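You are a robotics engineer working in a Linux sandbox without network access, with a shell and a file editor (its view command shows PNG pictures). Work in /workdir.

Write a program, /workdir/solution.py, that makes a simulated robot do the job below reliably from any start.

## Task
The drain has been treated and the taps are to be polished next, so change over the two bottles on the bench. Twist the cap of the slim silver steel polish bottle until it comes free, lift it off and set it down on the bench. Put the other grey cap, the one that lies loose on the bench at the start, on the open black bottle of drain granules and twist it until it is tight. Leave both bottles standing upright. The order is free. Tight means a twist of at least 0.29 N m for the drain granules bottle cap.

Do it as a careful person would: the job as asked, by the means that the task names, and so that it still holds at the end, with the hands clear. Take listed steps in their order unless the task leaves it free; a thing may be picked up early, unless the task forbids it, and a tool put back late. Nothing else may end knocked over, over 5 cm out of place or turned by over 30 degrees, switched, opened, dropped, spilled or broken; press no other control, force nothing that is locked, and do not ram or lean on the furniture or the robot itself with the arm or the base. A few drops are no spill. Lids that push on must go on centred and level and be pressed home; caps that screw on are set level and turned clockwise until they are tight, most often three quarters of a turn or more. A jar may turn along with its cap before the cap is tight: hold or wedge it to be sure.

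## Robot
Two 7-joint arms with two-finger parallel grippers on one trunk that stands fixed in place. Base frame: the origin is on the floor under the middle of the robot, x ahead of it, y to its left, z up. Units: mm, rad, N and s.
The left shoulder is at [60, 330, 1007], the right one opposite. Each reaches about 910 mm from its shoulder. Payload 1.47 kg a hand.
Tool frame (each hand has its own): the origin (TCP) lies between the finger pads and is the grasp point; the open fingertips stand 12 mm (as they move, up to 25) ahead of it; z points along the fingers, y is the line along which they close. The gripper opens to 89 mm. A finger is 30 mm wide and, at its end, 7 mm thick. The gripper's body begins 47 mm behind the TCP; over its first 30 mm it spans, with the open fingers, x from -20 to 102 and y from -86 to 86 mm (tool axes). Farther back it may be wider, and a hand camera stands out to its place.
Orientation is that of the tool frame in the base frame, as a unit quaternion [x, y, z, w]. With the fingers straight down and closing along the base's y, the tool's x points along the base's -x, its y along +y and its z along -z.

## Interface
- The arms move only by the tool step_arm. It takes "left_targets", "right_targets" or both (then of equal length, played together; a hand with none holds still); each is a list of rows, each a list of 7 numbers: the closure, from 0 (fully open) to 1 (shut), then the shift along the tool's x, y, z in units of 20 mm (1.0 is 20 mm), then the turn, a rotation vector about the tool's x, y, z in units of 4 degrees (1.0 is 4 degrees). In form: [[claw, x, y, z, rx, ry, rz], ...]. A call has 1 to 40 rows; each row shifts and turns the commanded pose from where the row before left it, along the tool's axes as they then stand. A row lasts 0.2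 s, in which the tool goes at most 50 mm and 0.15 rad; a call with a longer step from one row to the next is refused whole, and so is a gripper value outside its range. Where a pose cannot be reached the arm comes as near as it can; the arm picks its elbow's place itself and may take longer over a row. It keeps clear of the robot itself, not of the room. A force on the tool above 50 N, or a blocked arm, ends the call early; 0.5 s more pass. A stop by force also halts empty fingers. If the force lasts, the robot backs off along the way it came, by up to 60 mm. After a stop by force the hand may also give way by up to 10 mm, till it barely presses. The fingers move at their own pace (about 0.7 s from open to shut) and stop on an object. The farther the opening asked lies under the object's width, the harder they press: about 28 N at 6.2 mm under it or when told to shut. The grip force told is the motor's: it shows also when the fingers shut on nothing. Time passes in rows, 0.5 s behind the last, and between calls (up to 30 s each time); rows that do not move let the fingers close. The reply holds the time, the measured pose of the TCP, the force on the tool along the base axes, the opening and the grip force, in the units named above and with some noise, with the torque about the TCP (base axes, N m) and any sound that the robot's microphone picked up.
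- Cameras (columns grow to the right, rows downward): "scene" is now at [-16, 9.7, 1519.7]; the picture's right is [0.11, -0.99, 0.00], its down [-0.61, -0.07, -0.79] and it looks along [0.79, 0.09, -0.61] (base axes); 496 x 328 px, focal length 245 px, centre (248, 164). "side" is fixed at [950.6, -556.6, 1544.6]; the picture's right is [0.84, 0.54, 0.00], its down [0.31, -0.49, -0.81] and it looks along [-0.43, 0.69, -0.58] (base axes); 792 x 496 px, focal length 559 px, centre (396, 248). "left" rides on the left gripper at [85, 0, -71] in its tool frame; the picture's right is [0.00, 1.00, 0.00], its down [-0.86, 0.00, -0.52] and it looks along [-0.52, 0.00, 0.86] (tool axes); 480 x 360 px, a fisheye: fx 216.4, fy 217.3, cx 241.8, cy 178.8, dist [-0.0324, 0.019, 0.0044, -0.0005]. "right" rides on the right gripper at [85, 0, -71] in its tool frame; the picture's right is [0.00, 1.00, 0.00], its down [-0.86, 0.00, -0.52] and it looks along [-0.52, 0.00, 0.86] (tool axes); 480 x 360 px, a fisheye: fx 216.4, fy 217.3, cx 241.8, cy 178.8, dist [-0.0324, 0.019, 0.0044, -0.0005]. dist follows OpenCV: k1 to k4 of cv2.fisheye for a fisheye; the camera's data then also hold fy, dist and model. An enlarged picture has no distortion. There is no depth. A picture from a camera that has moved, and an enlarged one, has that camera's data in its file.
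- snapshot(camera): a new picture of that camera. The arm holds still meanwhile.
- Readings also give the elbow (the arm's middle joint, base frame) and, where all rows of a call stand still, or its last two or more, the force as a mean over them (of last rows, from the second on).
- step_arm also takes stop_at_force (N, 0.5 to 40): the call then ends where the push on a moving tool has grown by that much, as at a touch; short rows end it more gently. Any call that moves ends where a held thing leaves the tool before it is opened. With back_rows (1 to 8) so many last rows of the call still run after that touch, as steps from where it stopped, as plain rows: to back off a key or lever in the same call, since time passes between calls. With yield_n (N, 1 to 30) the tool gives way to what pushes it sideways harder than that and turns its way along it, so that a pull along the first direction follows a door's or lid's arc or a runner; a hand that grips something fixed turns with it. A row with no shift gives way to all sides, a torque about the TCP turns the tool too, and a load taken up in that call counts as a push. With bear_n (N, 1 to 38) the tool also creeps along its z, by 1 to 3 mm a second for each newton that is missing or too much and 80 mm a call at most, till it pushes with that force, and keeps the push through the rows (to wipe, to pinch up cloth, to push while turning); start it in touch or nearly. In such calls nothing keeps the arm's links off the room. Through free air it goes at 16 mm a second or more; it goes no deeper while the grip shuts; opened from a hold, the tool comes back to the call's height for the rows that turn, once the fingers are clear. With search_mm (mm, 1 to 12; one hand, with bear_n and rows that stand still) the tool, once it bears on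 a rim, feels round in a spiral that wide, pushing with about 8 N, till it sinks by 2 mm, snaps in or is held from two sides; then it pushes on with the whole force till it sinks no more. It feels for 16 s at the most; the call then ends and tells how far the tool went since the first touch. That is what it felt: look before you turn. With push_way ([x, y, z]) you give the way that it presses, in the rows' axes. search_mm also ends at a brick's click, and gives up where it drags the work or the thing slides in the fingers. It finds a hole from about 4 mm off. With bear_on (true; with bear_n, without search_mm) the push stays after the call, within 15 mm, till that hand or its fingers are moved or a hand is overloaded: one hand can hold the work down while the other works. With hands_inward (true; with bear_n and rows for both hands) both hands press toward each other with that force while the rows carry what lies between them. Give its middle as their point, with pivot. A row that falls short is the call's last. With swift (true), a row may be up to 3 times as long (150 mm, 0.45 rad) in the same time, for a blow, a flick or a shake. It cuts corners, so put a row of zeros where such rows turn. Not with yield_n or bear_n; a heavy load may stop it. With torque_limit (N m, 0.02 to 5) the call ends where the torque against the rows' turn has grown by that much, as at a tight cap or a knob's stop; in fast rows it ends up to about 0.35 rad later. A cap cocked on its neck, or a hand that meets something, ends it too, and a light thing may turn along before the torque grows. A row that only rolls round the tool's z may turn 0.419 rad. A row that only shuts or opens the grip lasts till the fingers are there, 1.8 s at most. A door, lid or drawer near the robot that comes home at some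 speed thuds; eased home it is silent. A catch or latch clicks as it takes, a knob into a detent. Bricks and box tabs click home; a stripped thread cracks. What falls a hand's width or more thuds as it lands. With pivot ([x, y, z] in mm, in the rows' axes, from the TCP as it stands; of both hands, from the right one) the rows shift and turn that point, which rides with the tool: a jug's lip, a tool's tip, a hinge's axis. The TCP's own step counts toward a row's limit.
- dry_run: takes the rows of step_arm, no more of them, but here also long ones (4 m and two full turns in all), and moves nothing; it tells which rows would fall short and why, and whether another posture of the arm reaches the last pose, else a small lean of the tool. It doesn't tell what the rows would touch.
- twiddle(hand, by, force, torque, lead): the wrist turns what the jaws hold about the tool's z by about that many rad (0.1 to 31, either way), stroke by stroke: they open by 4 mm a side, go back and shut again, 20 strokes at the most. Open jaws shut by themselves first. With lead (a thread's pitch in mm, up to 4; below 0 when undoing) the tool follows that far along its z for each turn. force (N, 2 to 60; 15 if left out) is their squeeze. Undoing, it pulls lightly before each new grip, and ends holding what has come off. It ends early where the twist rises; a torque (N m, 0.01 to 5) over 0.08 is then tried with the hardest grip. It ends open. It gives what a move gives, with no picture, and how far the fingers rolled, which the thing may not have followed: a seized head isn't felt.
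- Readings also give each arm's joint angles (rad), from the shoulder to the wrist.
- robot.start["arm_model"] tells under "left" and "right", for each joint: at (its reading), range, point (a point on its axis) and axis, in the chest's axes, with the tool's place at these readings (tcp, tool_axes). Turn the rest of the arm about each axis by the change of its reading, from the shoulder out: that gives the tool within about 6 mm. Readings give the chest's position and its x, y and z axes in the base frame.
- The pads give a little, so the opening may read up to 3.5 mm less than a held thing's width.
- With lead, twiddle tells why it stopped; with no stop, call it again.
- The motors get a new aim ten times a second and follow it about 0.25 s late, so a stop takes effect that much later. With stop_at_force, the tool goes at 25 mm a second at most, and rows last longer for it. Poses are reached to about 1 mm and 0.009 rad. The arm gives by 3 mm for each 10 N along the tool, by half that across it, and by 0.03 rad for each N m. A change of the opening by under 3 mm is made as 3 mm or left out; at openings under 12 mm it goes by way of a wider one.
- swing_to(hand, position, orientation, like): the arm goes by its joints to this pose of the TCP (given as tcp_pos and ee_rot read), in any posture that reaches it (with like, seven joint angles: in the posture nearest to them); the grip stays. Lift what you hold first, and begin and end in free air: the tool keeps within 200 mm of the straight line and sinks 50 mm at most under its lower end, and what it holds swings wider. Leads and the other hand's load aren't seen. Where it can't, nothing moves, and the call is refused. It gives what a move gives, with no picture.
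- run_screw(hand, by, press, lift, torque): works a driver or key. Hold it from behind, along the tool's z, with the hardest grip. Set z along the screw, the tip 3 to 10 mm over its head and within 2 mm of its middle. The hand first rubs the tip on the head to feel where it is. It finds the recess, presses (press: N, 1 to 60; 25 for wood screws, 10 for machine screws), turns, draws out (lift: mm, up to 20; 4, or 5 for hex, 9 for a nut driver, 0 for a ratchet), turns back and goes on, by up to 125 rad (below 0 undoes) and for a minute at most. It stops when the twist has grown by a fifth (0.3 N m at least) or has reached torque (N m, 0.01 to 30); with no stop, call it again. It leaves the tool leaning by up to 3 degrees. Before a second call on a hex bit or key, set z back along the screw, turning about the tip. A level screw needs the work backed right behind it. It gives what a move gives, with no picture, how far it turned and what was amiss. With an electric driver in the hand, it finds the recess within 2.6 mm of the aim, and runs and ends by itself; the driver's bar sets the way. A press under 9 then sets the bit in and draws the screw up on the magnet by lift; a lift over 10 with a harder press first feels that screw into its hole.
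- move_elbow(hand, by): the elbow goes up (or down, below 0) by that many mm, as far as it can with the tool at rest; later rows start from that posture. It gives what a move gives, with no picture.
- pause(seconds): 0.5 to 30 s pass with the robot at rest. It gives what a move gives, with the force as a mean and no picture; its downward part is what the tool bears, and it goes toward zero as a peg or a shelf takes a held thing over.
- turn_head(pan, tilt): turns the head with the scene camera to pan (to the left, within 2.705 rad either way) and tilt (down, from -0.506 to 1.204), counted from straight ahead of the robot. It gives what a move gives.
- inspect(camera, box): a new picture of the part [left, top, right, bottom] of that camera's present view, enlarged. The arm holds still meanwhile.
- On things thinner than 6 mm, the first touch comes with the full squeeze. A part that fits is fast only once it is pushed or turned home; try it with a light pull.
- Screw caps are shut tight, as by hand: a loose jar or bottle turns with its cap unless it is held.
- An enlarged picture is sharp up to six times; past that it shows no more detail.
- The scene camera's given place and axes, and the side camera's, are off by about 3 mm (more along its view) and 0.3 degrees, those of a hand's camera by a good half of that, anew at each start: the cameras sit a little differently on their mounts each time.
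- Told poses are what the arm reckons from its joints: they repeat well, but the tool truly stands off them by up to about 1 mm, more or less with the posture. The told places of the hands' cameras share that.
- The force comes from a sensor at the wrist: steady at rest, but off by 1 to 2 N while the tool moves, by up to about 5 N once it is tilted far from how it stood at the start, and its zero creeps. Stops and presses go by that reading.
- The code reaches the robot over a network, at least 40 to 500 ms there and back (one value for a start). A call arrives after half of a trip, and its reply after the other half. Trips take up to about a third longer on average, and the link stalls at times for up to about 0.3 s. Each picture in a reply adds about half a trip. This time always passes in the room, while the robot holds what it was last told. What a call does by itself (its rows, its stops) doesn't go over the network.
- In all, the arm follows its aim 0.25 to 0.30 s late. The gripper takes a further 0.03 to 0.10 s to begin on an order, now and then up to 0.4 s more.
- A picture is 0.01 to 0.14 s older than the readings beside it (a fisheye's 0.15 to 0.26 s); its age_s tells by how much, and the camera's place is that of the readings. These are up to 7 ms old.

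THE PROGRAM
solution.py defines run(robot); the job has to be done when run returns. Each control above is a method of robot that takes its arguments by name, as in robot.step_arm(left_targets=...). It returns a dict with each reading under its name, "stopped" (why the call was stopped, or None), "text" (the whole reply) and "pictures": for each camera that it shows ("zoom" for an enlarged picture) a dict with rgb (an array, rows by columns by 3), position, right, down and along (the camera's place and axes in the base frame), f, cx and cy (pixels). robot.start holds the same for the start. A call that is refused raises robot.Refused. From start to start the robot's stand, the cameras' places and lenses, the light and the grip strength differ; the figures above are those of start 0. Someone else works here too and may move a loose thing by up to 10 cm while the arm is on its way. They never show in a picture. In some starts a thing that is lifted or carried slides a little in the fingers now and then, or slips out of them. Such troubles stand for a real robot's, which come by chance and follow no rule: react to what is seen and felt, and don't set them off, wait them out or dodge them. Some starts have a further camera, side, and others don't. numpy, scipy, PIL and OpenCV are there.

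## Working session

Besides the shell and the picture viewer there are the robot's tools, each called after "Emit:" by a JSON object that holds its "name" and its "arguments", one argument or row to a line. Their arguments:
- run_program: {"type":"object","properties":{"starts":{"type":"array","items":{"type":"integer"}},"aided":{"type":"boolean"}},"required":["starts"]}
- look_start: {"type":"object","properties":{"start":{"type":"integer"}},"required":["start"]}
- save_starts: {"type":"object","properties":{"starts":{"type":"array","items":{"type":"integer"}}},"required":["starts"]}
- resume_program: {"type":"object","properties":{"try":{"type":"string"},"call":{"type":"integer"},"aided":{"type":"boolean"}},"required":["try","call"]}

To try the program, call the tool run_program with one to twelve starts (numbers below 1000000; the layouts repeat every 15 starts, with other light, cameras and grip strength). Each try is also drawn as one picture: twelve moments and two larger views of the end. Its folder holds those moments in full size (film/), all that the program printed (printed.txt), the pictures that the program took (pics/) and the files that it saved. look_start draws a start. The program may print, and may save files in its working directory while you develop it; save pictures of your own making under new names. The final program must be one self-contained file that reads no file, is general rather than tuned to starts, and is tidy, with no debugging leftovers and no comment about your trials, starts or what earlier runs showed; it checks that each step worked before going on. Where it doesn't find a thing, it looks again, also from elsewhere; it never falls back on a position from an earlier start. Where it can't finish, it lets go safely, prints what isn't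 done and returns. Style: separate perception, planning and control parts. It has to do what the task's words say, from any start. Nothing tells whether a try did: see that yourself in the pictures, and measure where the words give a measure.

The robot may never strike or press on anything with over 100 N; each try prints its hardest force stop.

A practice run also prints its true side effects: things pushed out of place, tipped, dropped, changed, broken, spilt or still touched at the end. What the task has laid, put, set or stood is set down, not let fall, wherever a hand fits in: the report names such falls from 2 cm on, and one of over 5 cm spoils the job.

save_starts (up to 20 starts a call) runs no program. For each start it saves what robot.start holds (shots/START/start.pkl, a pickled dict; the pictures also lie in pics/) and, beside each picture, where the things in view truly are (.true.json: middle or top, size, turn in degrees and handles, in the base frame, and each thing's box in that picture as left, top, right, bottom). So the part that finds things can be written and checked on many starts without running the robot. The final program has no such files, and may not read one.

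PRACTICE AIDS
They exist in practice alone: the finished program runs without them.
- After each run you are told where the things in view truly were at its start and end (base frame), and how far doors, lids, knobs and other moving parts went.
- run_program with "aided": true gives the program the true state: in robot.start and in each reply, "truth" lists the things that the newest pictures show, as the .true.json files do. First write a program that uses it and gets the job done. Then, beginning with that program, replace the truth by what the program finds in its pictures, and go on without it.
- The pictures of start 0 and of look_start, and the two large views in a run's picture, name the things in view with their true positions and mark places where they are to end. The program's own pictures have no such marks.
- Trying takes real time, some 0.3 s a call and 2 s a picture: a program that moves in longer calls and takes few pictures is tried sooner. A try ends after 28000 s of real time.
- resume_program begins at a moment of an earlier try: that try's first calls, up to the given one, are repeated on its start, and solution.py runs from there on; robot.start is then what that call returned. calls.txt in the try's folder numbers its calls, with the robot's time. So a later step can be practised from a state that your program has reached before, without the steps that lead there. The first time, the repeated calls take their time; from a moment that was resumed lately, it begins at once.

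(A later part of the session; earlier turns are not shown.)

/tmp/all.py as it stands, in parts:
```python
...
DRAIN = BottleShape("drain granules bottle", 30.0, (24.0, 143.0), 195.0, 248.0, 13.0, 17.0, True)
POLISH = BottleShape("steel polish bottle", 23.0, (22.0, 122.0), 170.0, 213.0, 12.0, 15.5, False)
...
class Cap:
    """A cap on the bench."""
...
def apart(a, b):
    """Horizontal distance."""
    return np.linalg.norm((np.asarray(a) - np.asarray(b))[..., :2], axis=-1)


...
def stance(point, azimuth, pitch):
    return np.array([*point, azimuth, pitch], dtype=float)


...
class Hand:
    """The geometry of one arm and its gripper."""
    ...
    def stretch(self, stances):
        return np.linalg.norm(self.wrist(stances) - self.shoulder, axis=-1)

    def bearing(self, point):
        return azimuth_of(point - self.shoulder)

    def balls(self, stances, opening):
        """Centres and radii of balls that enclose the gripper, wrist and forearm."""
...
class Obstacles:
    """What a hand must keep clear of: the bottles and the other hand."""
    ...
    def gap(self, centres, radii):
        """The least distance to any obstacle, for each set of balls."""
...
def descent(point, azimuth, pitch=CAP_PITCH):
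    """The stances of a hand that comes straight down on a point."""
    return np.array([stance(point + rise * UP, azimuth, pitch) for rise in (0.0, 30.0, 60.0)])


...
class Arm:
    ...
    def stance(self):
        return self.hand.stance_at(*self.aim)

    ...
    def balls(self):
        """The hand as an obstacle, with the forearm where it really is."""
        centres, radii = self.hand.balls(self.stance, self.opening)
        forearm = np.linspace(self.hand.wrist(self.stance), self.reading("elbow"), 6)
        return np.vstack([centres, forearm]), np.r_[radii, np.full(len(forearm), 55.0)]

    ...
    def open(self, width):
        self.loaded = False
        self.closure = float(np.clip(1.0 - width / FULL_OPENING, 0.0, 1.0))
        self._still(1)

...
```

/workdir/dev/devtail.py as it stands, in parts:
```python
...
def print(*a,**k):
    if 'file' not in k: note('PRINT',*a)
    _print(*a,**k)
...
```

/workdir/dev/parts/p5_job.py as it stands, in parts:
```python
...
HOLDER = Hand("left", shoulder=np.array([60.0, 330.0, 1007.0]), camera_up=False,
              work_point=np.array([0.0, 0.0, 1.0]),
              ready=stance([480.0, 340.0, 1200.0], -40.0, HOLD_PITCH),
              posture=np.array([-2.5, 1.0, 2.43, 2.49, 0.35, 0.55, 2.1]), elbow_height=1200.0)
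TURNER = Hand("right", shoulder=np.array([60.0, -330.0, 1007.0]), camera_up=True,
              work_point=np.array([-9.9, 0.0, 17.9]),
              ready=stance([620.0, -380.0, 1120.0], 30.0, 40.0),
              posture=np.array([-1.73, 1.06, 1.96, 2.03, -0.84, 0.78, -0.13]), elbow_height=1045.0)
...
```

```bash
cd /workdir; cat dev/parts/p5_job.py; cat dev/devtail.py
```

```text
# =============================================================================
# The job
# =============================================================================

HOLDER = Hand("left", shoulder=np.array([60.0, 330.0, 1007.0]), camera_up=False,
              work_point=np.array([0.0, 0.0, 1.0]),
              ready=stance([480.0, 340.0, 1200.0], -40.0, HOLD_PITCH),
              posture=np.array([-2.5, 1.0, 2.43, 2.49, 0.35, 0.55, 2.1]), elbow_height=1200.0)
TURNER = Hand("right", shoulder=np.array([60.0, -330.0, 1007.0]), camera_up=True,
              work_point=np.array([-9.9, 0.0, 17.9]),
              ready=stance([620.0, -380.0, 1120.0], 30.0, 40.0),
              posture=np.array([-1.73, 1.06, 1.96, 2.03, -0.84, 0.78, -0.13]), elbow_height=1045.0)
LOOKOUTS = [stance([580.0, -60.0, 1200.0], 15.0, 45.0), stance([720.0, -230.0, 1200.0], 50.0, 45.0),
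            stance([640.0, 110.0, 1200.0], 30.0, 45.0), TURNER.ready]
WORK_AREA = np.array([700.0, 0.0, 860.0])    # the middle of what both hands reach

ATTEMPTS = 6
TIP_DROP = 6.3           # how far the open fingertips reach below the work point
TOUCH = 4.0              # N
SNUG, TIGHT_ENOUGH, TIGHT = 0.15, 0.38, 0.5      # N m
FEWEST_DEGREES = 160.0   # a cap that stops sooner is cocked
MOST_DEGREES = 720.0


@dataclass
class Neck:
    """The top of a held bottle, as the right hand's camera has measured it."""
    shape: BottleShape
    top: np.ndarray          # the height is in the camera's terms
    capped: bool
    camera_error: complex    # ahead + 1j * to the left of the hand
    low: float               # the azimuths between which the hand can turn the cap
    high: float


class Job:
    """The steps of the job. Each can be begun again from a fresh look at the bench."""

    def __init__(self, robot):
        self.link = Link(robot)
        self.eyes = Eyes(self.link)
        self.holder = Arm(self.link, HOLDER)
        self.turner = Arm(self.link, TURNER)
        self.feet = {}           # where the bottles stand
        self.homes = {}          # where they stood when first taken
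        self.bench = None
        self.held = None         # the bottle in the left hand
        self.screwed = 0.0       # degrees that the drain cap has been turned on
        self.polish_open = False

    # ---- The two halves -----------------------------------------------------

    def close_drain(self):
        cap = self.find_cap(DRAIN)
        if cap:
            cap = self.right_cap(DRAIN, cap)
        neck = self.take_bottle(DRAIN)
        if not neck.capped:
            if not cap:
                raise Trouble("the loose cap was not found")
            cap = self.approach_cap(DRAIN, cap)
            if cap.lie != "upright":
                raise Trouble("the loose cap has been turned over")
            self.pick_cap(DRAIN, cap)
            self.seat_cap(neck)
        self.tighten_cap(neck)
        self.put_back_bottle()

    def open_polish(self):
        cap = self.find_cap(POLISH) if self.polish_open else None
        if not cap:
            neck = self.take_bottle(POLISH)
            if not neck.capped:
                raise Trouble("its cap has been lost from sight")
            self.unscrew_cap(neck)
            self.polish_open = True
            cap = self.approach_cap(POLISH, self.set_down_cap())
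            self.put_back_bottle()
            self.withdraw()
        self.right_cap(POLISH, cap)

    def tidy_up(self):
        """Bring back a bottle that a slip has left away from its place."""
        for shape, home in self.homes.items():
            if apart(self.feet[shape], home) > 35.0:
                self.hold_bottle(shape)
                self.put_back_bottle()

    def attempt(self, step):
        """Do a step, beginning again after a setback. Returns what kept it undone, or None."""
        trouble = None
        for _ in range(ATTEMPTS):
            try:
                self.withdraw()
                self.survey()
                step()
                return None
            except Trouble as setback:
                trouble = setback
                print(f"Setback: {setback}.")
        return trouble

    # ---- Getting about ------------------------------------------------------

    def feet_but(self, shape):
        return {other: foot for other, foot in self.feet.items() if other is not shape}

    def obstacles(self, arm, but=None):
        other = self.holder if arm is self.turner else self.turner
        return Obstacles(self.feet_but(but), other.balls())

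    def go(self, arm, goal):
        floor = self.bench.height if self.bench else 0.0
        route = plan_route(arm.hand, arm.stance, goal, arm.opening, self.obstacles(arm), floor)
        arm.move(*route, step=15.0 if arm.loaded else 25.0)

    def withdraw(self):
        """Let go of everything safely and bring both hands to their ready stances."""
        if self.turner.loaded:
            self.set_down_cap()
        self.let_go_of_cap()
        self.let_go_of_bottle()
        for arm in (self.turner, self.holder):
            try:
                if self.bench:
                    self.go(arm, arm.hand.ready)
            except Trouble:
                if self.obstacles(arm).gap(*arm.balls()) < 120.0:
                    raise
            arm.take_posture()

    # ---- Looking ------------------------------------------------------------

    def views(self):
        """Wide views of the bench, from one place after another."""
        yield "right", self.eyes.wide("right")
        yield "scene", self.eyes.wide("scene")
        for lookout in LOOKOUTS:
            if self.obstacles(self.turner).room(TURNER, lookout, self.turner.opening) > MARGIN:
                self.go(self.turner, lookout)
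                yield "right", self.eyes.wide("right")

    def survey(self):
        """Find both bottles, and map the bench."""
        self.link.call("turn_head", pan=0.0, tilt=0.64)
        scene = self.eyes.wide("scene")
        first = self.eyes.enlarged("scene", scene, WORK_AREA + 80.0 * UP, 380.0)
        feet = {}
        for view in chain([first], (view for _, view in self.views())):
            for shape in (DRAIN, POLISH):
                if shape not in feet:
                    self.look_for_bottle(view, shape, feet)
            if len(feet) == 2:
                break
        else:
            missing = DRAIN if DRAIN not in feet else POLISH
            raise Trouble(f"the {missing.name} is not seen standing on the bench")
        self.feet = feet
        self.bench = Bench(scene, feet[DRAIN][2], feet)

    def look_for_bottle(self, view, shape, feet):
        known = [foot[2] for foot in feet.values()] + ([self.bench.height] if self.bench else [])
        heights = known[:1] or WORK_AREA[2] + np.arange(-90.0, 91.0, 30.0)
        places = grid(at_height(WORK_AREA, 0.0), 420.0, 7.0, heights)
        places = places[abs(places[:, 0] - WORK_AREA[0]) < 240.0]
        for foot in feet.values():
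            places = places[apart(places, foot) > 45.0]
        foot = find_bottle(view, shape, places)
        if foot is not None:
            feet[shape] = view.slide(foot, known[0]) if known else foot

    def find_cap(self, shape):
        """A loose cap anywhere on the bench, or None."""
        places = grid(at_height(WORK_AREA, self.bench.height + CAP_HEIGHT / 2), 700.0, 4.0)
        places = places[(self.bench.inside(places) > 0.0) & (places[:, 0] < WORK_AREA[0] + 280.0)]
        for bottle, foot in self.feet.items():
            places = places[apart(places, foot) > bottle.radius + 5.0]
        for camera, view in self.views():
            for place in cap_candidates(view, shape.cap_radius, places):
                close = self.eyes.enlarged(camera, view, place, 45.0)
                cap = recognise_cap(close, shape.cap_radius, self.bench.height)
                if cap:
                    return cap
        return None

    def set_bench_height(self, height):
        self.bench.height = height
        self.feet = {shape: at_height(foot, height) for shape, foot in self.feet.items()}

    # ---- The left hand and the bottles --------------------------------------

    def hold_bottle(self, shape):
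        arm, foot = self.holder, self.feet[shape]
        azimuth = plan_hold(HOLDER, foot, self.obstacles(arm, but=shape))
        arm.open(HOLD_OPENING)
        self.go(arm, hold_stance(foot, azimuth, HOLD_STANDOFF))
        seen = find_bottle(self.eyes.wide("left"), shape, grid(foot, 24.0, 3.0, range(-12, 13, 4)))
        if seen is None or apart(seen, foot) > 35.0:
            raise Trouble(f"the {shape.name} is no longer where it was seen")
        if not self.homes:
            self.set_bench_height(seen[2])
        foot = self.feet[shape] = at_height(seen, self.bench.height)
        self.homes.setdefault(shape, foot)
        self.held = shape
        arm.move(hold_stance(foot, azimuth, HOLD_STANDOFF), hold_stance(foot, azimuth), step=12.0)
        arm.take(2 * shape.radius)

    def carry_bottle(self, place):
        """Carry the held bottle just clear of the bench, and let it find its feet again."""
        arm, shape = self.holder, self.held
        start = arm.stance
        goal = shifted(start, (place - self.feet[shape]) * [1.0, 1.0, 0.0])
        try:
            arm.move(shifted(start, 4.0 * UP), shifted(goal, 4.0 * UP), step=8.0)
            arm.feel(-9.0 * UP, TOUCH, step=1.0)
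        finally:
            self.feet[shape] = at_height(arm.stance, self.bench.height)
        arm.open(HOLD_OPENING)
        arm.move(goal)
        arm.take(2 * shape.radius)

    def take_bottle(self, shape):
        """Hold a bottle where the right hand can work on it, and measure its top."""
        self.hold_bottle(shape)
        place, stroke = plan_work_place(HOLDER, TURNER, shape, self.feet[shape],
                                        self.holder.stance[3], self.feet_but(shape), self.bench)
        note("work place", place, stroke)
        if apart(place, self.feet[shape]) > 1.0:
            self.carry_bottle(place)
        return self.measure_neck(shape, *stroke)

    def put_back_bottle(self):
        self.let_go_of_cap()
        if apart(self.feet[self.held], self.homes[self.held]) > 15.0:
            self.go(self.turner, TURNER.ready)
            self.carry_bottle(self.homes[self.held])
        self.let_go_of_bottle()

    def let_go_of_bottle(self):
        if self.held:
            self.held = None
            self.holder.open(HOLD_OPENING)
            back = -HOLD_STANDOFF * heading(self.holder.stance[3])
            self.holder.move(shifted(self.holder.stance, back), step=15.0)

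    # ---- The right hand and a cap on the bench ------------------------------

    def approach_cap(self, shape, cap):
        """Go over a cap and look at it closely, following it if it has moved."""
        arm, radius = self.turner, shape.cap_radius
        arm.open(2 * radius + CAP_PLAY)
        for _ in range(5):
            azimuth = plan_pick(TURNER, cap, radius, self.obstacles(arm))
            self.go(arm, stance(cap.centre + 55.0 * UP - 45.0 * heading(azimuth), azimuth,
                                CAP_PITCH))
            view = self.eyes.close_up("right", cap.centre, 42.0)
            seen = recognise_cap(view, radius, self.bench.height)
            if seen and seen.lie == cap.lie and apart(seen.centre, cap.centre) < 12.0:
                return seen
            cap = seen or self.find_cap(shape)
            if not cap:
                break
        raise Trouble("the cap has been lost from sight")

    def pick_cap(self, shape, cap):
        """Feel for the bench beside a cap, grip the cap just above it, and lift."""
        arm = self.turner
        azimuth = plan_pick(TURNER, cap, shape.cap_radius, self.obstacles(arm))
        point = cap.centre - (6.5 * heading(azimuth) if cap.lie == "side" else 0.0)
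        above = stance(at_height(point, self.bench.height + 48.0), azimuth, CAP_PITCH)
        arm.move(above, shifted(above, -18.0 * UP), step=15.0)
        touched = arm.feel(-34.0 * UP, TOUCH)
        height = arm.true_stance[2] - TIP_DROP
        note("bench", height, self.bench.height)
        if not touched or abs(height - self.bench.height) > 9.0:
            raise Trouble("the fingers did not come down on the bench beside the cap")
        self.set_bench_height(height)
        arm.move(stance(at_height(point, height + CAP_HEIGHT / 2), azimuth, CAP_PITCH))
        by_ends = cap.lie == "side" and abs(heading(cap.axis) @ heading(azimuth)) < 0.5
        arm.take(CAP_HEIGHT if by_ends else 2 * shape.cap_radius)
        arm.move(shifted(arm.stance, 25.0 * UP), step=12.0)
        return by_ends

    def lower_cap(self):
        """Put the held cap straight down on the bench."""
        if not self.turner.feel(-38.0 * UP, TOUCH):
            raise Trouble("the cap did not meet the bench")
        self.let_go_of_cap()

    def set_down_cap(self):
        """Carry the held cap to a bare place, off the way that a held bottle must go back."""
        arm = self.turner
        way_back = [foot for foot in self.feet.values()]
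        if self.held:
            way_back.extend(np.linspace(self.feet[self.held], self.homes[self.held], 8))
        goal = plan_set_down(TURNER, arm.stance[:3], DRAIN.cap_radius, self.obstacles(arm),
                             np.array(way_back), self.bench)
        note("set down", goal)
        self.go(arm, shifted(goal, 25.0 * UP))
        self.lower_cap()
        return Cap(goal[:3])

    def right_cap(self, shape, cap):
        """See to it that a cap lies closed end up, turning it over a quarter at a time."""
        arm = self.turner
        for _ in range(6):
            if cap.lie != "upright":
                cap = self.approach_cap(shape, cap)
            if cap.lie == "upright":
                return cap
            place, azimuth = plan_tumble(TURNER, cap.centre, shape.cap_radius,
                                         self.obstacles(arm), self.bench)
            above = place + 20.0 * UP
            if self.pick_cap(shape, cap):
                self.go(arm, stance(above, azimuth - 90.0, CAP_PITCH))
            else:
                self.go(arm, stance(above, azimuth, CAP_PITCH))
                arm.move(stance(above, azimuth, TUMBLED_PITCH), turn=6.0)
            self.lower_cap()
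            cap = self.approach_cap(shape, Cap(place))
        raise Trouble("the cap could not be turned upright")

    def let_go_of_cap(self):
        """Open the right hand and lift it clear of where it has been working."""
        arm = self.turner
        if arm.closure == 1.0:
            arm.open(2 * DRAIN.cap_radius + CAP_PLAY)
        if self.bench and arm.stance[2] < self.bench.height + 45.0:
            above = at_height(arm.stance, self.bench.height + 65.0)
            arm.move(stance(above, *arm.stance[3:]), stance(above, arm.stance[3], CAP_PITCH))
        self.rise_from_neck()

    # ---- The right hand and a cap on a bottle -------------------------------

    def rise_from_neck(self):
        for shape, foot in self.feet.items():
            rise = foot[2] + shape.top + HOVER - self.turner.stance[2]
            if apart(foot, self.turner.stance[:3]) < 30.0 and rise > 3.0:
                self.turner.move(shifted(self.turner.stance, rise * UP), step=8.0)

    def measure_neck(self, shape, low, high):
        """Look down on the held bottle from both ends of the stroke.

        The camera's own error turns with the hand, so two views tell it apart from
        the bottle's place."""
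        arm = self.turner
        arm.open(2 * shape.cap_radius + CAP_PLAY)
        rim = self.feet[shape] + shape.top * UP
        tops, turns = [], []
        for azimuth in (low, high) if shape is DRAIN else (high, low):
            self.go(arm, stance(rim + HOVER * UP, azimuth, CAP_PITCH))
            view = self.eyes.close_up("right", rim, 38.0)
            capped = wears_cap(view, rim)
            top = find_top(view, shape, capped, rim + capped * CAP_TIGHT * UP)
            if top is None:
                raise Trouble(f"the top of the {shape.name} was not made out")
            rim = at_height(top, rim[2])
            tops.append(top)
            turns.append(np.exp(1j * np.radians(azimuth)))
        first, second = (complex(*top[:2]) for top in tops)
        error = (second - first) / (turns[1] - turns[0])
        axis = first - error * turns[0]
        note("axis", np.round(axis, 1), "camera error", np.round(error, 1))
        if abs(error) > 8.0:
            raise Trouble(f"the top of the {shape.name} did not keep still")
        top = np.array([axis.real, axis.imag, np.mean(tops, axis=0)[2]])
        self.feet[shape] = at_height(top, self.bench.height)
        return Neck(shape, top, capped, error, low, high)

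    def seat_cap(self, neck):
        """Centre the held cap over the neck by sight, and let it down on to the thread."""
        arm = self.turner
        rim = at_height(neck.top, self.bench.height + neck.shape.top)
        self.go(arm, stance(rim + HOVER * UP, neck.high, CAP_PITCH))
        arm.move(stance(rim + (CAP_HEIGHT / 2 + 9.0) * UP, neck.high, CAP_PITCH), step=8.0)
        expected = arm.stance[:3] + CAP_HEIGHT / 2 * UP
        top = find_top(self.eyes.close_up("right", expected, 28.0), neck.shape, True, expected)
        if top is None or apart(top, expected) > 11.0:
            raise Trouble("the cap has shifted in the fingers")
        error = neck.camera_error * np.exp(1j * np.radians(neck.high))
        offset = neck.top - top + [error.real, error.imag, 0.0]
        seated = arm.true_stance[2] + offset[2] + CAP_SEATED
        arm.move(shifted(arm.stance, offset * [1.0, 1.0, 0.0]))
        arm.feel((seated - 5.0 - arm.stance[2]) * UP, 3.0)
        note("seat", offset, "short by", arm.true_stance[2] - seated)
        if arm.true_stance[2] - seated > 4.0:
            arm.search_down(6.0, 4.0)
            note("searched, short by", arm.true_stance[2] - seated)
        if abs(arm.true_stance[2] - seated) > 4.0:
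            raise Trouble("the cap did not go down over the neck")
        arm.loaded = False
        self.screwed = 0.0

    def regrip_cap(self, neck, azimuth, top):
        """Take a new grip on a cap whose top is `top` above the rim. Returns the idle twist."""
        arm, shape = self.turner, neck.shape
        height = self.bench.height + shape.top + top - CAP_HEIGHT / 2
        arm.open(2 * shape.cap_radius + CAP_PLAY)
        arm.move(stance(at_height(neck.top, height), azimuth, CAP_PITCH), step=8.0, turn=6.0)
        idle = self.twist(neck)
        arm.take(2 * shape.cap_radius, lifting=False)
        return idle

    def twist(self, neck):
        """The clockwise twist on a cap, as both wrists feel it, in N m."""
        self.link.settle()
        self.holder.check_load()
        return (self.turner.torque_about(neck.top) - self.holder.torque_about(neck.top)) / 2

    def tighten_cap(self, neck):
        """Turn the cap clockwise, stroke by stroke, and finish in small steps by the twist."""
        arm = self.turner

        def regrip():
            top = max(CAP_SEATED - THREAD_LEAD * self.screwed / 360.0, CAP_TIGHT)
            return self.regrip_cap(neck, neck.high, top)

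        idle = self.twist(neck) if arm.closure == 1.0 else regrip()
        twists, snug = [0.0], False
        while max(twists) < TIGHT and sum(twist >= TIGHT_ENOUGH for twist in twists) < 8:
            if self.screwed > MOST_DEGREES or len(twists) > 80:
                break
            if arm.stance[3] < neck.low + 2.0:
                idle = regrip()
            before = arm.true_stance[3]
            if snug:
                stopped = arm.follow(orbit(arm.stance, neck.top, -2.5))
            else:
                path = orbit(arm.stance, neck.top, neck.low - arm.stance[3])
                stopped = arm.follow(path, torque_limit=0.2)
            twists.append(self.twist(neck) - idle)
            self.screwed += before - arm.true_stance[3]
            snug = bool(stopped) or twists[-1] > SNUG
            note("turned", self.screwed, "twist", twists[-1], arm.reading("wrist_force"))
        if max(twists) < TIGHT_ENOUGH or self.screwed < FEWEST_DEGREES:
            self.unscrew_cap(neck, first_pull=0.0)
            raise Trouble("the cap did not run down its thread to a tight stop")

    def unscrew_cap(self, neck, first_pull=160.0):
        """Turn the cap anticlockwise until a light pull lifts it off."""
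        arm = self.turner
        turned = 0.0
        while turned < MOST_DEGREES:
            top = min(CAP_TIGHT + THREAD_LEAD * turned / 360.0, CAP_SEATED)
            self.regrip_cap(neck, neck.low, top)
            arm.follow(orbit(arm.stance, neck.top, neck.high - neck.low))
            turned += arm.true_stance[3] - neck.low
            note("undone", turned, arm.reading("wrist_force"))
            if turned >= first_pull:
                arm.loaded = True
                if not arm.feel(16.0 * UP, TOUCH):
                    self.rise_from_neck()
                    return
                arm.loaded = False
        raise Trouble(f"the cap of the {neck.shape.name} does not come free")


def run(robot):
    job = Job(robot)
    steps = {"capping the drain granules bottle": job.close_drain,
             "uncapping the steel polish bottle": job.open_polish,
             "leaving both bottles upright in their places": job.tidy_up}
    undone = {what: job.attempt(step) for what, step in steps.items()}
    try:
        job.withdraw()
    except Trouble as trouble:
        undone["taking the hands clear"] = trouble
    for what, trouble in undone.items():
        print(f"Not done: {what}: {trouble}." if trouble else f"Done: {what}.")


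import pickle,sys
np.set_printoptions(precision=1,suppress=True,linewidth=200)
_LOG=open('notes.txt','w'); _S=[None]; _J=open('joints.txt','w')
def note(*a):
    f=lambda x:('%.2f'%x) if isinstance(x,(float,np.floating)) else str(x)
    print('[%s]'%(_S[0].n if _S[0] else ''),*[f(x) for x in a],file=_LOG,flush=True)
class Spy:
    def __init__(s,robot):
        s.r=robot; s.start=robot.start; s.Refused=robot.Refused; s.log=[]; s.n=0; s.truth={}; s.last=robot.start; s.see(robot.start); _S[0]=s
    def see(s,rep):
        s.fresh={t['name']:t for t in rep.get('truth',[]) if 'bottle' in t['name']}
        for n,t in s.fresh.items():
            o=s.truth.get(n)
            if _S[0] and (o is None or np.linalg.norm(np.subtract(o['centre'],t['centre']))>8 or abs(o['tilt']-t['tilt'])>3) and 'inspect' in s.name+'inspect': note('      TRUTH',n[:5],n[-3:],t['centre'],t['tilt'])
        s.truth.update(s.fresh)
    def __getattr__(s,name):
        f=getattr(s.r,name)
        def g(**k):
            s.name=name; rep=f(**k); s.n+=1; s.see(rep)
            if 'left_tcp_pos' in rep: s.last=rep
            if name=='swing_to' or (name=='step_arm' and len(k.get('right_targets',k.get('left_targets')))>8): _J.write('[%d] %s %s %s | %s %s\n'%(s.n,name,rep['right_tcp_pos'],rep['right_joint angles'],rep['left_tcp_pos'],rep['left_joint angles'])); _J.flush()
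            if rep.get('stopped') and 'as much as was asked' not in rep['stopped']: note('   STOP',name,rep['stopped'][:100])
            for l in rep['text'].split('\n'):
                if any(w in l for w in('sound','short','thud','click','crack','heard')): note('   TEXT',l[:170])
            for c,p in rep.get('pictures',{}).items():
                q=dict(p); q['rgb']=cv2.imencode('.png',p['rgb'])[1]
                fr=sys._getframe(1); tag=''
                while fr and len(tag)<60:
                    if fr.f_code.co_name not in('call','wide','enlarged','close_up','views','<genexpr>'): tag=fr.f_code.co_name; break
                    fr=fr.f_back
                s.log.append(dict(tag=tag+'_'+name[:4],n=s.n,cam=k.get('camera'),pic=q,truth=dict(s.truth),fresh=list(s.fresh),read={a:b for a,b in s.last.items() if a.startswith(('left_','right_'))}))
            return rep
        return g
_run=run; _print=print
def print(*a,**k):
    if 'file' not in k: note('PRINT',*a)
    _print(*a,**k)
def run(robot):
    S=Spy(robot)
    try: _run(S)
    finally: pickle.dump(S.log,open('log.pkl','wb'))
```

```bash
cd /workdir; ls runs | tail -12; cat runs/020_start1/notes.txt | cut -c1-170; sed -n 1,140p runs/020_start1/calls.txt | cut -c1-90 | paste - - - | head -70
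```

```text
016_start6
016_start7
016_start8
016_start9
017_start2
018_start2
019_start2
020_start0
020_start1
020_start3
021_start0
021_start3
[1]       TRUTH drain cap [670.0, -170.0, 869.0] 0
[7] bottle drain [693.1 -22.5 859.5] 0.99
[7] bottle steel [682.6 194.7 866.3] 0.92
[10] standing [ 668.9 -175.5  883.1] 0.73
[11] route left 1 54.60 25.00
[14] bottle drain [687.8 -19.3 862.1] 1.00
[16] work place [687.8 -19.3 862.1] (np.float64(-2.0), np.float64(54.0))
[17] route right 5 14.00 13.00
[21] wears -2.54
[21] top False [ 690.4  -20.1 1110.6] [ 2.5 -0.8  0.5] 0.89
[21] route right 1 14.00 13.00
[25] wears -2.88
[25] top False [ 691.1  -19.6 1108.6] [ 0.7  0.6 -1.6] 0.91
[25] axis (690.2-19.2j) camera error (0.2-0.9j)
[26] route right 5 14.00 13.00
[30] standing [ 668.5 -171.4  880.2] 0.67
[32] bench 861.10 862.13
[35]       TRUTH drain cap [670.0, -171.0, 893.0] 0
[36] route right 5 14.00 13.00
[37]       TRUTH drain cap [690.0, -16.0, 1146.0] 0
[39]       TRUTH drain cap [690.0, -16.0, 1124.0] 0
[43] top True [ 690.   -16.6 1134.7] [-0.2  2.6 -1.4] 0.69
[46]       TRUTH drain cap [691.0, -19.0, 1106.0] 0
[46] seat [  1.1  -3.  -25.2] short by 0.18
[49] turned 55.52 twist 0.01 [ 2.   3.1 -0.3]
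[56] turned 111.62 twist -0.03 [1.4 1.4 0. ]
[62] turned 167.38 twist -0.00 [ 1.2 -0.2 -0.5]
[68] turned 223.35 twist -0.01 [ 1.1  0.2 -0.2]
[73]    STOP step_arm stopped in row 11 (right hand): the torque grew by the amount asked; the commanded pose is now the m
[74] turned 251.47 twist -0.22 [0.5 0.9 0.3]
[76] turned 253.25 twist 0.15 [0.3 1.4 0.6]
[78] turned 255.39 twist 0.28 [0.6 0.8 0.1]
[80] turned 257.94 twist 0.27 [-0.2  1.1  0. ]
[82] turned 260.23 twist 0.32 [0.4 1.1 0.3]
[84] turned 262.77 twist 0.43 [0.4 0.4 0. ]
[86] turned 265.09 twist 0.45 [ 0.6  0.5 -0.3]
[88] turned 267.81 twist 0.43 [0.2 0.8 0. ]
[90] turned 270.28 twist 0.46 [0.3 0.5 0. ]
[92] turned 272.39 twist 0.48 [ 0.7  0.9 -0.1]
[94] turned 275.26 twist 0.48 [ 0.2  0.5 -0.1]
[96] turned 277.16 twist 0.67 [0.5 0.2 0. ]
[100] route right 5 14.00 13.00
[103] route left 1 57.82 25.00
[110] bottle drain [694.9 -21.3 859.4] 0.98
[110] bottle steel [682.9 194.7 866.1] 0.92
[111] route left 1 73.00 25.00
[114] bottle steel [686.4 201.9 862.4] 1.00
[116] work place [686.4 201.9 861.1] (np.float64(14.0), np.float64(70.0))
[117] route right 5 14.00 13.00
[121] wears -0.07
[121] top True [ 689.1  196.3 1083.4] [ 2.7 -5.6  6.3] 0.97
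[121] route right 1 14.00 13.00
[125] wears 0.17
[125] top True [ 688.   196.1 1083.6] [-1.1 -0.1  6.5] 0.71
[125] axis (688.4+197.2j) camera error (-0.7-0.9j)
[130] undone 55.90 [-0.5  1.7  3.1]
[135] undone 111.45 [-0.9  2.3  3.3]
[140] undone 167.05 [-1.4  2.1  3.7]
[146] undone 222.79 [0.2 2.4 2.4]
[152] undone 278.38 [1.3 1.1 3.5]
[153]       TRUTH steel cap [689.0, 196.0, 1086.0] 1
[154]       TRUTH steel cap [690.0, 196.0, 1113.0] 1
[155] set down [658.4 122.2 870.1  52.1  35. ]
[155] route right 5 14.00 13.00
[156]       TRUTH steel cap [660.0, 120.0, 893.0] 1
[158]       TRUTH steel cap [659.0, 119.0, 869.0] 1
[161] route right 1 23.05 22.93
[165] standing [657.6 116.3 884.9] 0.69
[167] route right 5 25.67 22.93
[171] route left 1 82.43 25.00
[173] route right 1 200.00 25.00
[176] route left 1 200.00 25.00
[182] bottle drain [689.4 -20.8 863.8] 0.99
[182] bottle steel [681.3 192.1 865.8] 0.90
[182] route right 1 200.00 25.00
[185] route left 1 200.00 25.00
[187] PRINT Done: capping the drain granules bottle.
[187] PRINT Done: uncapping the steel polish bottle.
[187] PRINT Done: leaving both bottles upright in their places.
1 3.6 s swing_to	2 5.0 s move_elbow	3 12.5 s swing_to
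4 13.6 s turn_head	5 14.7 s pause	6 14.8 s snapshot
7 14.9 s inspect	8 18.3 s pause	9 18.3 s snapshot
10 18.6 s inspect	11 19.7 s step_arm	12 23.6 s step_arm
13 24.7 s pause	14 24.8 s snapshot	15 27.8 s step_arm
16 29.5 s step_arm	17 30.8 s step_arm	18 35.4 s step_arm
19 36.5 s pause	20 36.6 s snapshot	21 36.7 s inspect
22 40.2 s step_arm	23 41.3 s pause	24 41.4 s snapshot
25 41.5 s inspect	26 42.7 s step_arm	27 47.5 s step_arm
28 48.6 s pause	29 48.7 s snapshot	30 48.8 s inspect
31 50.9 s step_arm	32 55.5 s step_arm	33 56.3 s step_arm
34 57.8 s step_arm	35 59.0 s step_arm	36 59.8 s step_arm
37 66.7 s step_arm	38 67.5 s step_arm	39 68.7 s step_arm
40 69.5 s step_arm	41 70.5 s pause	42 70.6 s snapshot
43 70.8 s inspect	44 71.8 s step_arm	45 72.6 s step_arm
46 76.6 s step_arm	47 77.7 s pause	48 82.8 s step_arm
49 83.9 s pause	50 84.9 s step_arm	51 87.6 s step_arm
52 88.4 s step_arm	53 89.5 s pause	54 90.5 s step_arm
55 96.5 s step_arm	56 97.6 s pause	57 99.3 s step_arm
58 102.1 s step_arm	59 103.2 s pause	60 104.2 s step_arm
61 109.8 s step_arm	62 110.8 s pause	63 112.8 s step_arm
64 115.5 s step_arm	65 116.6 s pause	66 117.8 s step_arm
67 122.2 s step_arm	68 123.3 s pause	69 124.3 s step_arm
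70 127.1 s step_arm	71 128.2 s pause	72 129.7 s step_arm
73 132.4 s step_arm	74 133.5 s pause	75 134.3 s step_arm
76 135.4 s pause	77 136.2 s step_arm	78 137.3 s pause
79 138.2 s step_arm	80 139.3 s pause	81 140.1 s step_arm
82 141.2 s pause	83 142.0 s step_arm	84 143.0 s pause
85 143.8 s step_arm	86 144.9 s pause	87 145.7 s step_arm
88 146.8 s pause	89 147.6 s step_arm	90 148.7 s pause
91 149.5 s step_arm	92 150.6 s pause	93 151.6 s step_arm
94 152.7 s pause	95 153.5 s step_arm	96 154.5 s pause
97 155.9 s step_arm	98 157.8 s step_arm	99 158.9 s step_arm
100 161.2 s step_arm	101 165.8 s step_arm	102 167.2 s swing_to
103 168.5 s move_elbow	104 172.4 s step_arm	105 173.3 s step_arm
106 174.1 s swing_to	107 175.2 s turn_head	108 176.3 s pause
109 176.4 s snapshot	110 176.5 s inspect	111 178.2 s step_arm
112 181.0 s step_arm	113 182.1 s pause	114 182.2 s snapshot
115 185.3 s step_arm	116 187.0 s step_arm	117 188.3 s step_arm
118 195.6 s step_arm	119 196.7 s pause	120 196.7 s snapshot
121 196.9 s inspect	122 201.1 s step_arm	123 202.2 s pause
124 202.2 s snapshot	125 202.4 s inspect	126 203.5 s step_arm
127 205.3 s step_arm	128 206.4 s pause	129 207.6 s step_arm
130 212.0 s step_arm	131 213.1 s step_arm	132 215.9 s step_arm
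133 216.9 s pause	134 218.2 s step_arm	135 222.6 s step_arm
136 223.7 s step_arm	137 226.5 s step_arm	138 227.5 s pause
139 228.7 s step_arm	140 233.2 s step_arm	
```

```bash
cd /workdir; cat dev/lib.py; sed -n 1,80p dev/simik.py; cat dev/t6.py; cat dev/t17.py | head -60; cat runs/020_start3/notes.txt | grep -E "PRINT|TRUTH drain cap" | cut -c1-150 | head -70
```

```text
import sys; sys.path.insert(0,'dev')
from data import *
def note(*a): pass
for _f in ('p1_base','p2_see','p3_plan'): exec(compile(open(f'dev/parts/{_f}.py').read(),_f,'exec'))
def draw(v,pts,im=None,c=(255,0,0),k=1):
    im=cv2.resize(v.rgb.astype(np.uint8),None,fx=k,fy=k,interpolation=cv2.INTER_CUBIC) if im is None else im
    for u,w in v.project(pts).reshape(-1,2)*k-.5:
        if abs(u)<5000 and abs(w)<5000: cv2.circle(im,(int(u*16),int(w*16)),14,c,-1,cv2.LINE_AA,4)
    return im
def lay(v): return np.uint8(np.dstack([v.wood*200,v.grey*200,np.clip(-v.light-.6,0,.6)/.6*255]))
exec(open('dev/lib.py').read())
exec(open('dev/parts/p5_job.py').read().split('ATTEMPTS')[0])
import math
np.set_printoptions(precision=2,suppress=True,linewidth=200)
S=pickle.load(open('shots/2/start.pkl','rb'))
from kin import Chain
class Fast(Chain):
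    def __init__(s,*a):
        super().__init__(*a)
        s.K=np.array([[[0,-a[2],a[1]],[a[2],0,-a[0]],[-a[1],a[0],0]] for a in s.ax]); s.K2=s.K@s.K
    def fk(s,q):
        d=(q-s.at)[:,None,None]; Q=np.eye(3)+np.sin(d)*s.K+(1-np.cos(d))*s.K2
        M=np.zeros((7,4,4)); M[:,:3,:3]=Q; M[:,:3,3]=s.pt-np.einsum('nij,nj->ni',Q,s.pt); M[:,3,3]=1
        for i in range(1,7): M[i]=M[i-1]@M[i]
        R=M[:,:3,:3]; t=M[:,:3,3]
        return R[6]@s.tcp+t[6],R[6]@s.R,np.einsum('nij,nj->ni',R,s.pt)+t,np.einsum('nij,nj->ni',R,s.ax)
    def step(s,p,R,q,it=30):
        for k in range(it):
            pp,RR,P,A=s.fk(q); E=R@RR.T
            e=np.array([*(p-pp),100*(E[2,1]-E[1,2]),100*(E[0,2]-E[2,0]),100*(E[1,0]-E[0,1])]); n=math.sqrt(e@e)
            if n<0.7: break
            d=pp-P; J=np.array([A[:,1]*d[:,2]-A[:,2]*d[:,1],A[:,2]*d[:,0]-A[:,0]*d[:,2],A[:,0]*d[:,1]-A[:,1]*d[:,0],*(200*A.T)])
            dq=J.T@np.linalg.solve(J@J.T+100*np.eye(6),e); dq*=min(1,0.15/np.abs(dq).max())
            q=np.clip(q+dq,s.rng[:,0],s.rng[:,1])
        return q,n
CH={H.name:Fast(S['arm_model'][H.name],np.array(S['chest position'])) for H in(HOLDER,TURNER)}
def elbow(H,q):
    P_=CH[H.name].fk(q); return P_[2][3]+P_[3][3]*((H.shoulder-P_[2][3])@P_[3][3])
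class FakeBench:
    def __init__(s,X): s.X=X; s.height=860.
    def inside(s,p): p=np.asarray(p); return np.minimum(p[...,0]-(s.X-170),p[...,1]+750)
    def free(s,p): p=np.asarray(p); return np.minimum(s.inside(p),s.X+115-p[...,0])
class Sim:
    def __init__(s,H,st,q):
        s.H=H; s.c=CH[H.name]; s.st=st; s.q,e=s.c.ik(*H.pose(st),np.array(q,float),200); assert e<1,e; s.worst=0; s.lim=9; s.tr=[]
    def move(s,*vias,tag=''):
        for b in vias:
            ps,Rs=s.H.pose(blend(s.st,b,15,3))
            for p,R in zip(ps,Rs):
                s.q,e=s.c.step(p,R,s.q); s.worst=max(s.worst,e); s.lim=min(s.lim,(s.q-s.c.rng[:,0]).min(),(s.c.rng[:,1]-s.q).min())
            s.st=b
        s.tr.append((tag,s.st.round(),s.q.copy(),elbow(s.H,s.q).round(),round(s.worst,1),round(s.lim,2)))
exec(open('dev/lib.py').read())
import itertools,collections
cnt=collections.Counter(); errs=collections.defaultdict(list)
for e in itertools.chain(entries('find_cap_insp','runs/017*'),entries('approach_cap_insp','runs/017*'),entries('cap_zoom')):
    if C not in e['fresh']: continue
    cap=recognise_cap(View(e['pic']),17,860); t=e['truth'][C]['tilt']; cnt[t,cap and cap.lie]+=1
    if cap: errs[t].append((cap.centre-T(e,C))[:2])
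print(cnt)
for t in errs: print(t,np.mean(errs[t],0),np.abs(errs[t]).max(0))
__name__='x'; exec(open('dev/t14.py').read())
import sys
rng=np.random.default_rng(int(sys.argv[1]))
RD,Q=stance([620,-380,1120],30,40),[-1.45,1.54,2.18,1.98,-1.35,1.24,0.09]
HB=HOLDER.balls(HOLDER.ready,86)
for n in range(24):
    X=[690,740,790][n%3]; feet={DRAIN:np.array([X,-20,860.]),POLISH:np.array([X,200,860.])}; b=FakeBench(X); O=Obstacles(feet,HB)
    cap=Cap(np.array([X+rng.uniform(-130,60),rng.uniform(-330,150),877]),'side',rng.uniform(0,180)); s=Sim(TURNER,RD,Q); K0=cap.centre.round(); azs=[]
    go=lambda g:s.move(*plan_route(TURNER,s.st,g,50,O,860))
    try:
      for k in range(4):
        a=plan_pick(TURNER,cap,17,O); azs.append(round(a)); go(stance(cap.centre+55*UP-45*heading(a),a,35)); s.move(stance(cap.centre+40*UP,a,35),stance(cap.centre,a,35),stance(cap.centre+25*UP,a,35))
        pl,az=plan_tumble(TURNER,cap.centre,17,O,b); ab=pl+20*UP
        if cap.lie=='side' and abs(heading(cap.axis)@heading(a))<.5:
            go(stance(ab,az-90,35)); s.move(stance(pl,az-90,35),stance(pl+50*UP,az-90,35)); cap=Cap(pl,'side',az%180)
        else:
            go(stance(ab,az,35)); s.move(stance(ab,az,120),stance(pl,az,120),stance(pl+50*UP,az,120),stance(pl+50*UP,az,35))
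            cap=Cap(pl,'side',az%180) if cap.lie!='side' else Cap(pl,'inverted')
      go(RD)
    except Trouble as t: print(t,end=' ')
    print(K0,azs,pl,'worst',round(s.worst,1),'lim',round(s.lim,2),s.q,np.min([t[3] for t in s.tr] or [[0]],0))
[1]       TRUTH drain cap [770.0, -170.0, 869.0] 0
[35]       TRUTH drain cap [770.0, -170.0, 894.0] 0
[37]       TRUTH drain cap [721.0, -186.0, 869.0] 180
[37] PRINT Setback: what the right hand held has slipped out of it.
[62]       TRUTH drain cap [721.0, -186.0, 894.0] 180
[64]       TRUTH drain cap [705.0, -261.0, 897.0] 180
[66]       TRUTH drain cap [705.0, -263.0, 896.0] 95
[68]       TRUTH drain cap [705.0, -263.0, 878.0] 97
[69]       TRUTH drain cap [701.0, -260.0, 877.0] 90
[89]       TRUTH drain cap [700.0, -259.0, 902.0] 90
[91]       TRUTH drain cap [715.0, -253.0, 904.0] 90
[93]       TRUTH drain cap [715.0, -255.0, 888.0] 4
[95]       TRUTH drain cap [716.0, -256.0, 870.0] 4
[96]       TRUTH drain cap [716.0, -256.0, 869.0] 0
[127]       TRUTH drain cap [716.0, -258.0, 894.0] 0
[129]       TRUTH drain cap [923.0, -128.0, 880.0] 133
[129] PRINT Setback: what the right hand held has slipped out of it.
[130]       TRUTH drain cap [935.0, -128.0, 869.0] 180
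[164] PRINT Setback: the cap cannot be reached.
[191] PRINT Setback: the cap cannot be reached.
[218] PRINT Setback: the cap cannot be reached.
[231] PRINT Setback: the cap cannot be reached.
[292] PRINT Setback: what the right hand held has slipped out of it.
[348] PRINT Setback: what the right hand held has slipped out of it.
[374] PRINT Setback: what the right hand held has slipped out of it.
[467] PRINT Not done: capping the drain granules bottle: the cap cannot be reached.
[467] PRINT Done: uncapping the steel polish bottle.
[467] PRINT Done: leaving both bottles upright in their places.
```

```bash
cd /workdir; cat > dev/t21.py <<'E'
exec(open('dev/lib.py').read())
exec(open('dev/parts/p5_job.py').read().split('ATTEMPTS')[0])
FETCHER=Hand("left",HOLDER.shoulder,True,TURNER.work_point,stance([620,380,1120],-30,40),TURNER.posture,1045)
def can(H,other,cap,feet,span,skew):
    O=Obstacles(feet,other.balls(other.ready,86)); nat=H.bearing(cap.centre)
    opts=[nat+t for t in np.arange(-72,73,6)]
    sg=1 if H.name=='right' else -1
    for a in opts:
        if not -75<=sg*a<=115: continue
        d=descent(cap.centre,a)
        if H.stretch(d).max()<=span and O.gap(*H.balls(d,50)).min()>2: return True
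    return False
for X in (690,740,790):
    feet={DRAIN:np.array([X,-20,860.]),POLISH:np.array([X,200,860.])}
    print(X)
    for x in range(X+170,X-161,-20):
        row=''
        for y in range(560,-560,-15):
            c=Cap(np.array([x,y,869.]))
            if any(apart(c.centre,f)<s.radius+17 for s,f in feet.items()): row+='O'; continue
            row+='.' if can(TURNER,HOLDER,c,feet,635,0) else 'l' if can(FETCHER,TURNER,c,feet,635,0) else 'R' if can(TURNER,HOLDER,c,feet,646,0) else 'L' if can(FETCHER,TURNER,c,feet,646,0) else '#'
        print('%4d'%(x-X),row)
E
python dev/t21.py
```

```text
690
 170 llllllllllllllllllllllllllllllllllll.......................................
 150 lllllllllllllllllllllllllllllllllll........................................
 130 llllllllllllllllllllllllllllll.............................................
 110 lllllllllllllllllllllllllll........l#R.....................................
  90 llllllllllllllllllllllllll##......l####....................................
  70 llllllllllllllllllllllll####......l#####...................................
  50 llllllllllllllllllllll#####........l######.................................
  30 lllllllllllllllllllll##OOO##.......##OOOOO.................................
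  10 llllllllllllllllllllllOOOOO#.......#OOOOOO.................................
 -10 llllllllllllllllllllllOOOOO........lOOOOOO.................................
 -30 llllllllllllllll.....llOOO...........OOOOO.................................
 -50 lllllllllllllll............................................................
 -70 llllllllllllll.............................................................
 -90 lllllllllllll..............................................................
-110 llllllllllll...............................................................
-130 lllllllllll................................................................
-150 llllllllll.................................................................
740
 170 lllllllllllllllllllllllllllllllllLL#####RRR................................
 150 lllllllllllllllllllllllllllllllllllllLR....................................
 130 lllllllllllllllllllllllllllllllllllllll....................................
 110 llllllllllllllllllllllllllllllllllll###R...................................
  90 llllllllllllllllllllllll####ll....ll####...................................
  70 llllllllllllllllllllllll####.....ll######..................................
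  50 llllllllllllllllllllll######.....lll######.................................
  30 lllllllllllllllllllll##OOO##.......##OOOOO#................................
  10 llllllllllllllllllllllOOOOO#.......#OOOOOO.................................
 -10 llllllllllllllllllllllOOOOO........lOOOOOO.................................
 -30 llllllllllllllllllll.llOOO...........OOOOO.................................
 -50 llllllllllllllllll.........................................................
 -70 lllllllllllllllll..........................................................
 -90 llllllllllllllll...........................................................
-110 llllllllllllll.............................................................
-130 lllllllllllll..............................................................
-150 llllllllllll...............................................................
790
 170 ###########################################################################
 150 ###LLLLLlllllllllllllllL#######################RRRRR................RRRR###
 130 LllllllllllllllllllllllLL###LLlLL#########RRR..............................
 110 lllllllllllllllllllllllL###LlllllllL#####R.................................
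  90 llllllllllllllllllllllL#####Lllllll######R.................................
  70 lllllllllllllllllllllll#####llllllll#####R.................................
  50 llllllllllllllllllllll######llllllll######.................................
  30 lllllllllllllllllllll##OOO##l....ll##OOOOO#................................
  10 lllllllllllllllllllllLOOOOO#.......#OOOOOO#................................
 -10 llllllllllllllllllllllOOOOO........lOOOOOO.................................
 -30 lllllllllllllllllllllllOOO..........lOOOOO.................................
 -50 lllllllllllllllllllllll....................................................
 -70 llllllllllllllllllll.......................................................
 -90 lllllllllllllllllll........................................................
-110 lllllllllllllllll..........................................................
-130 llllllllllllllll...........................................................
-150 lllllllllllllll............................................................
```

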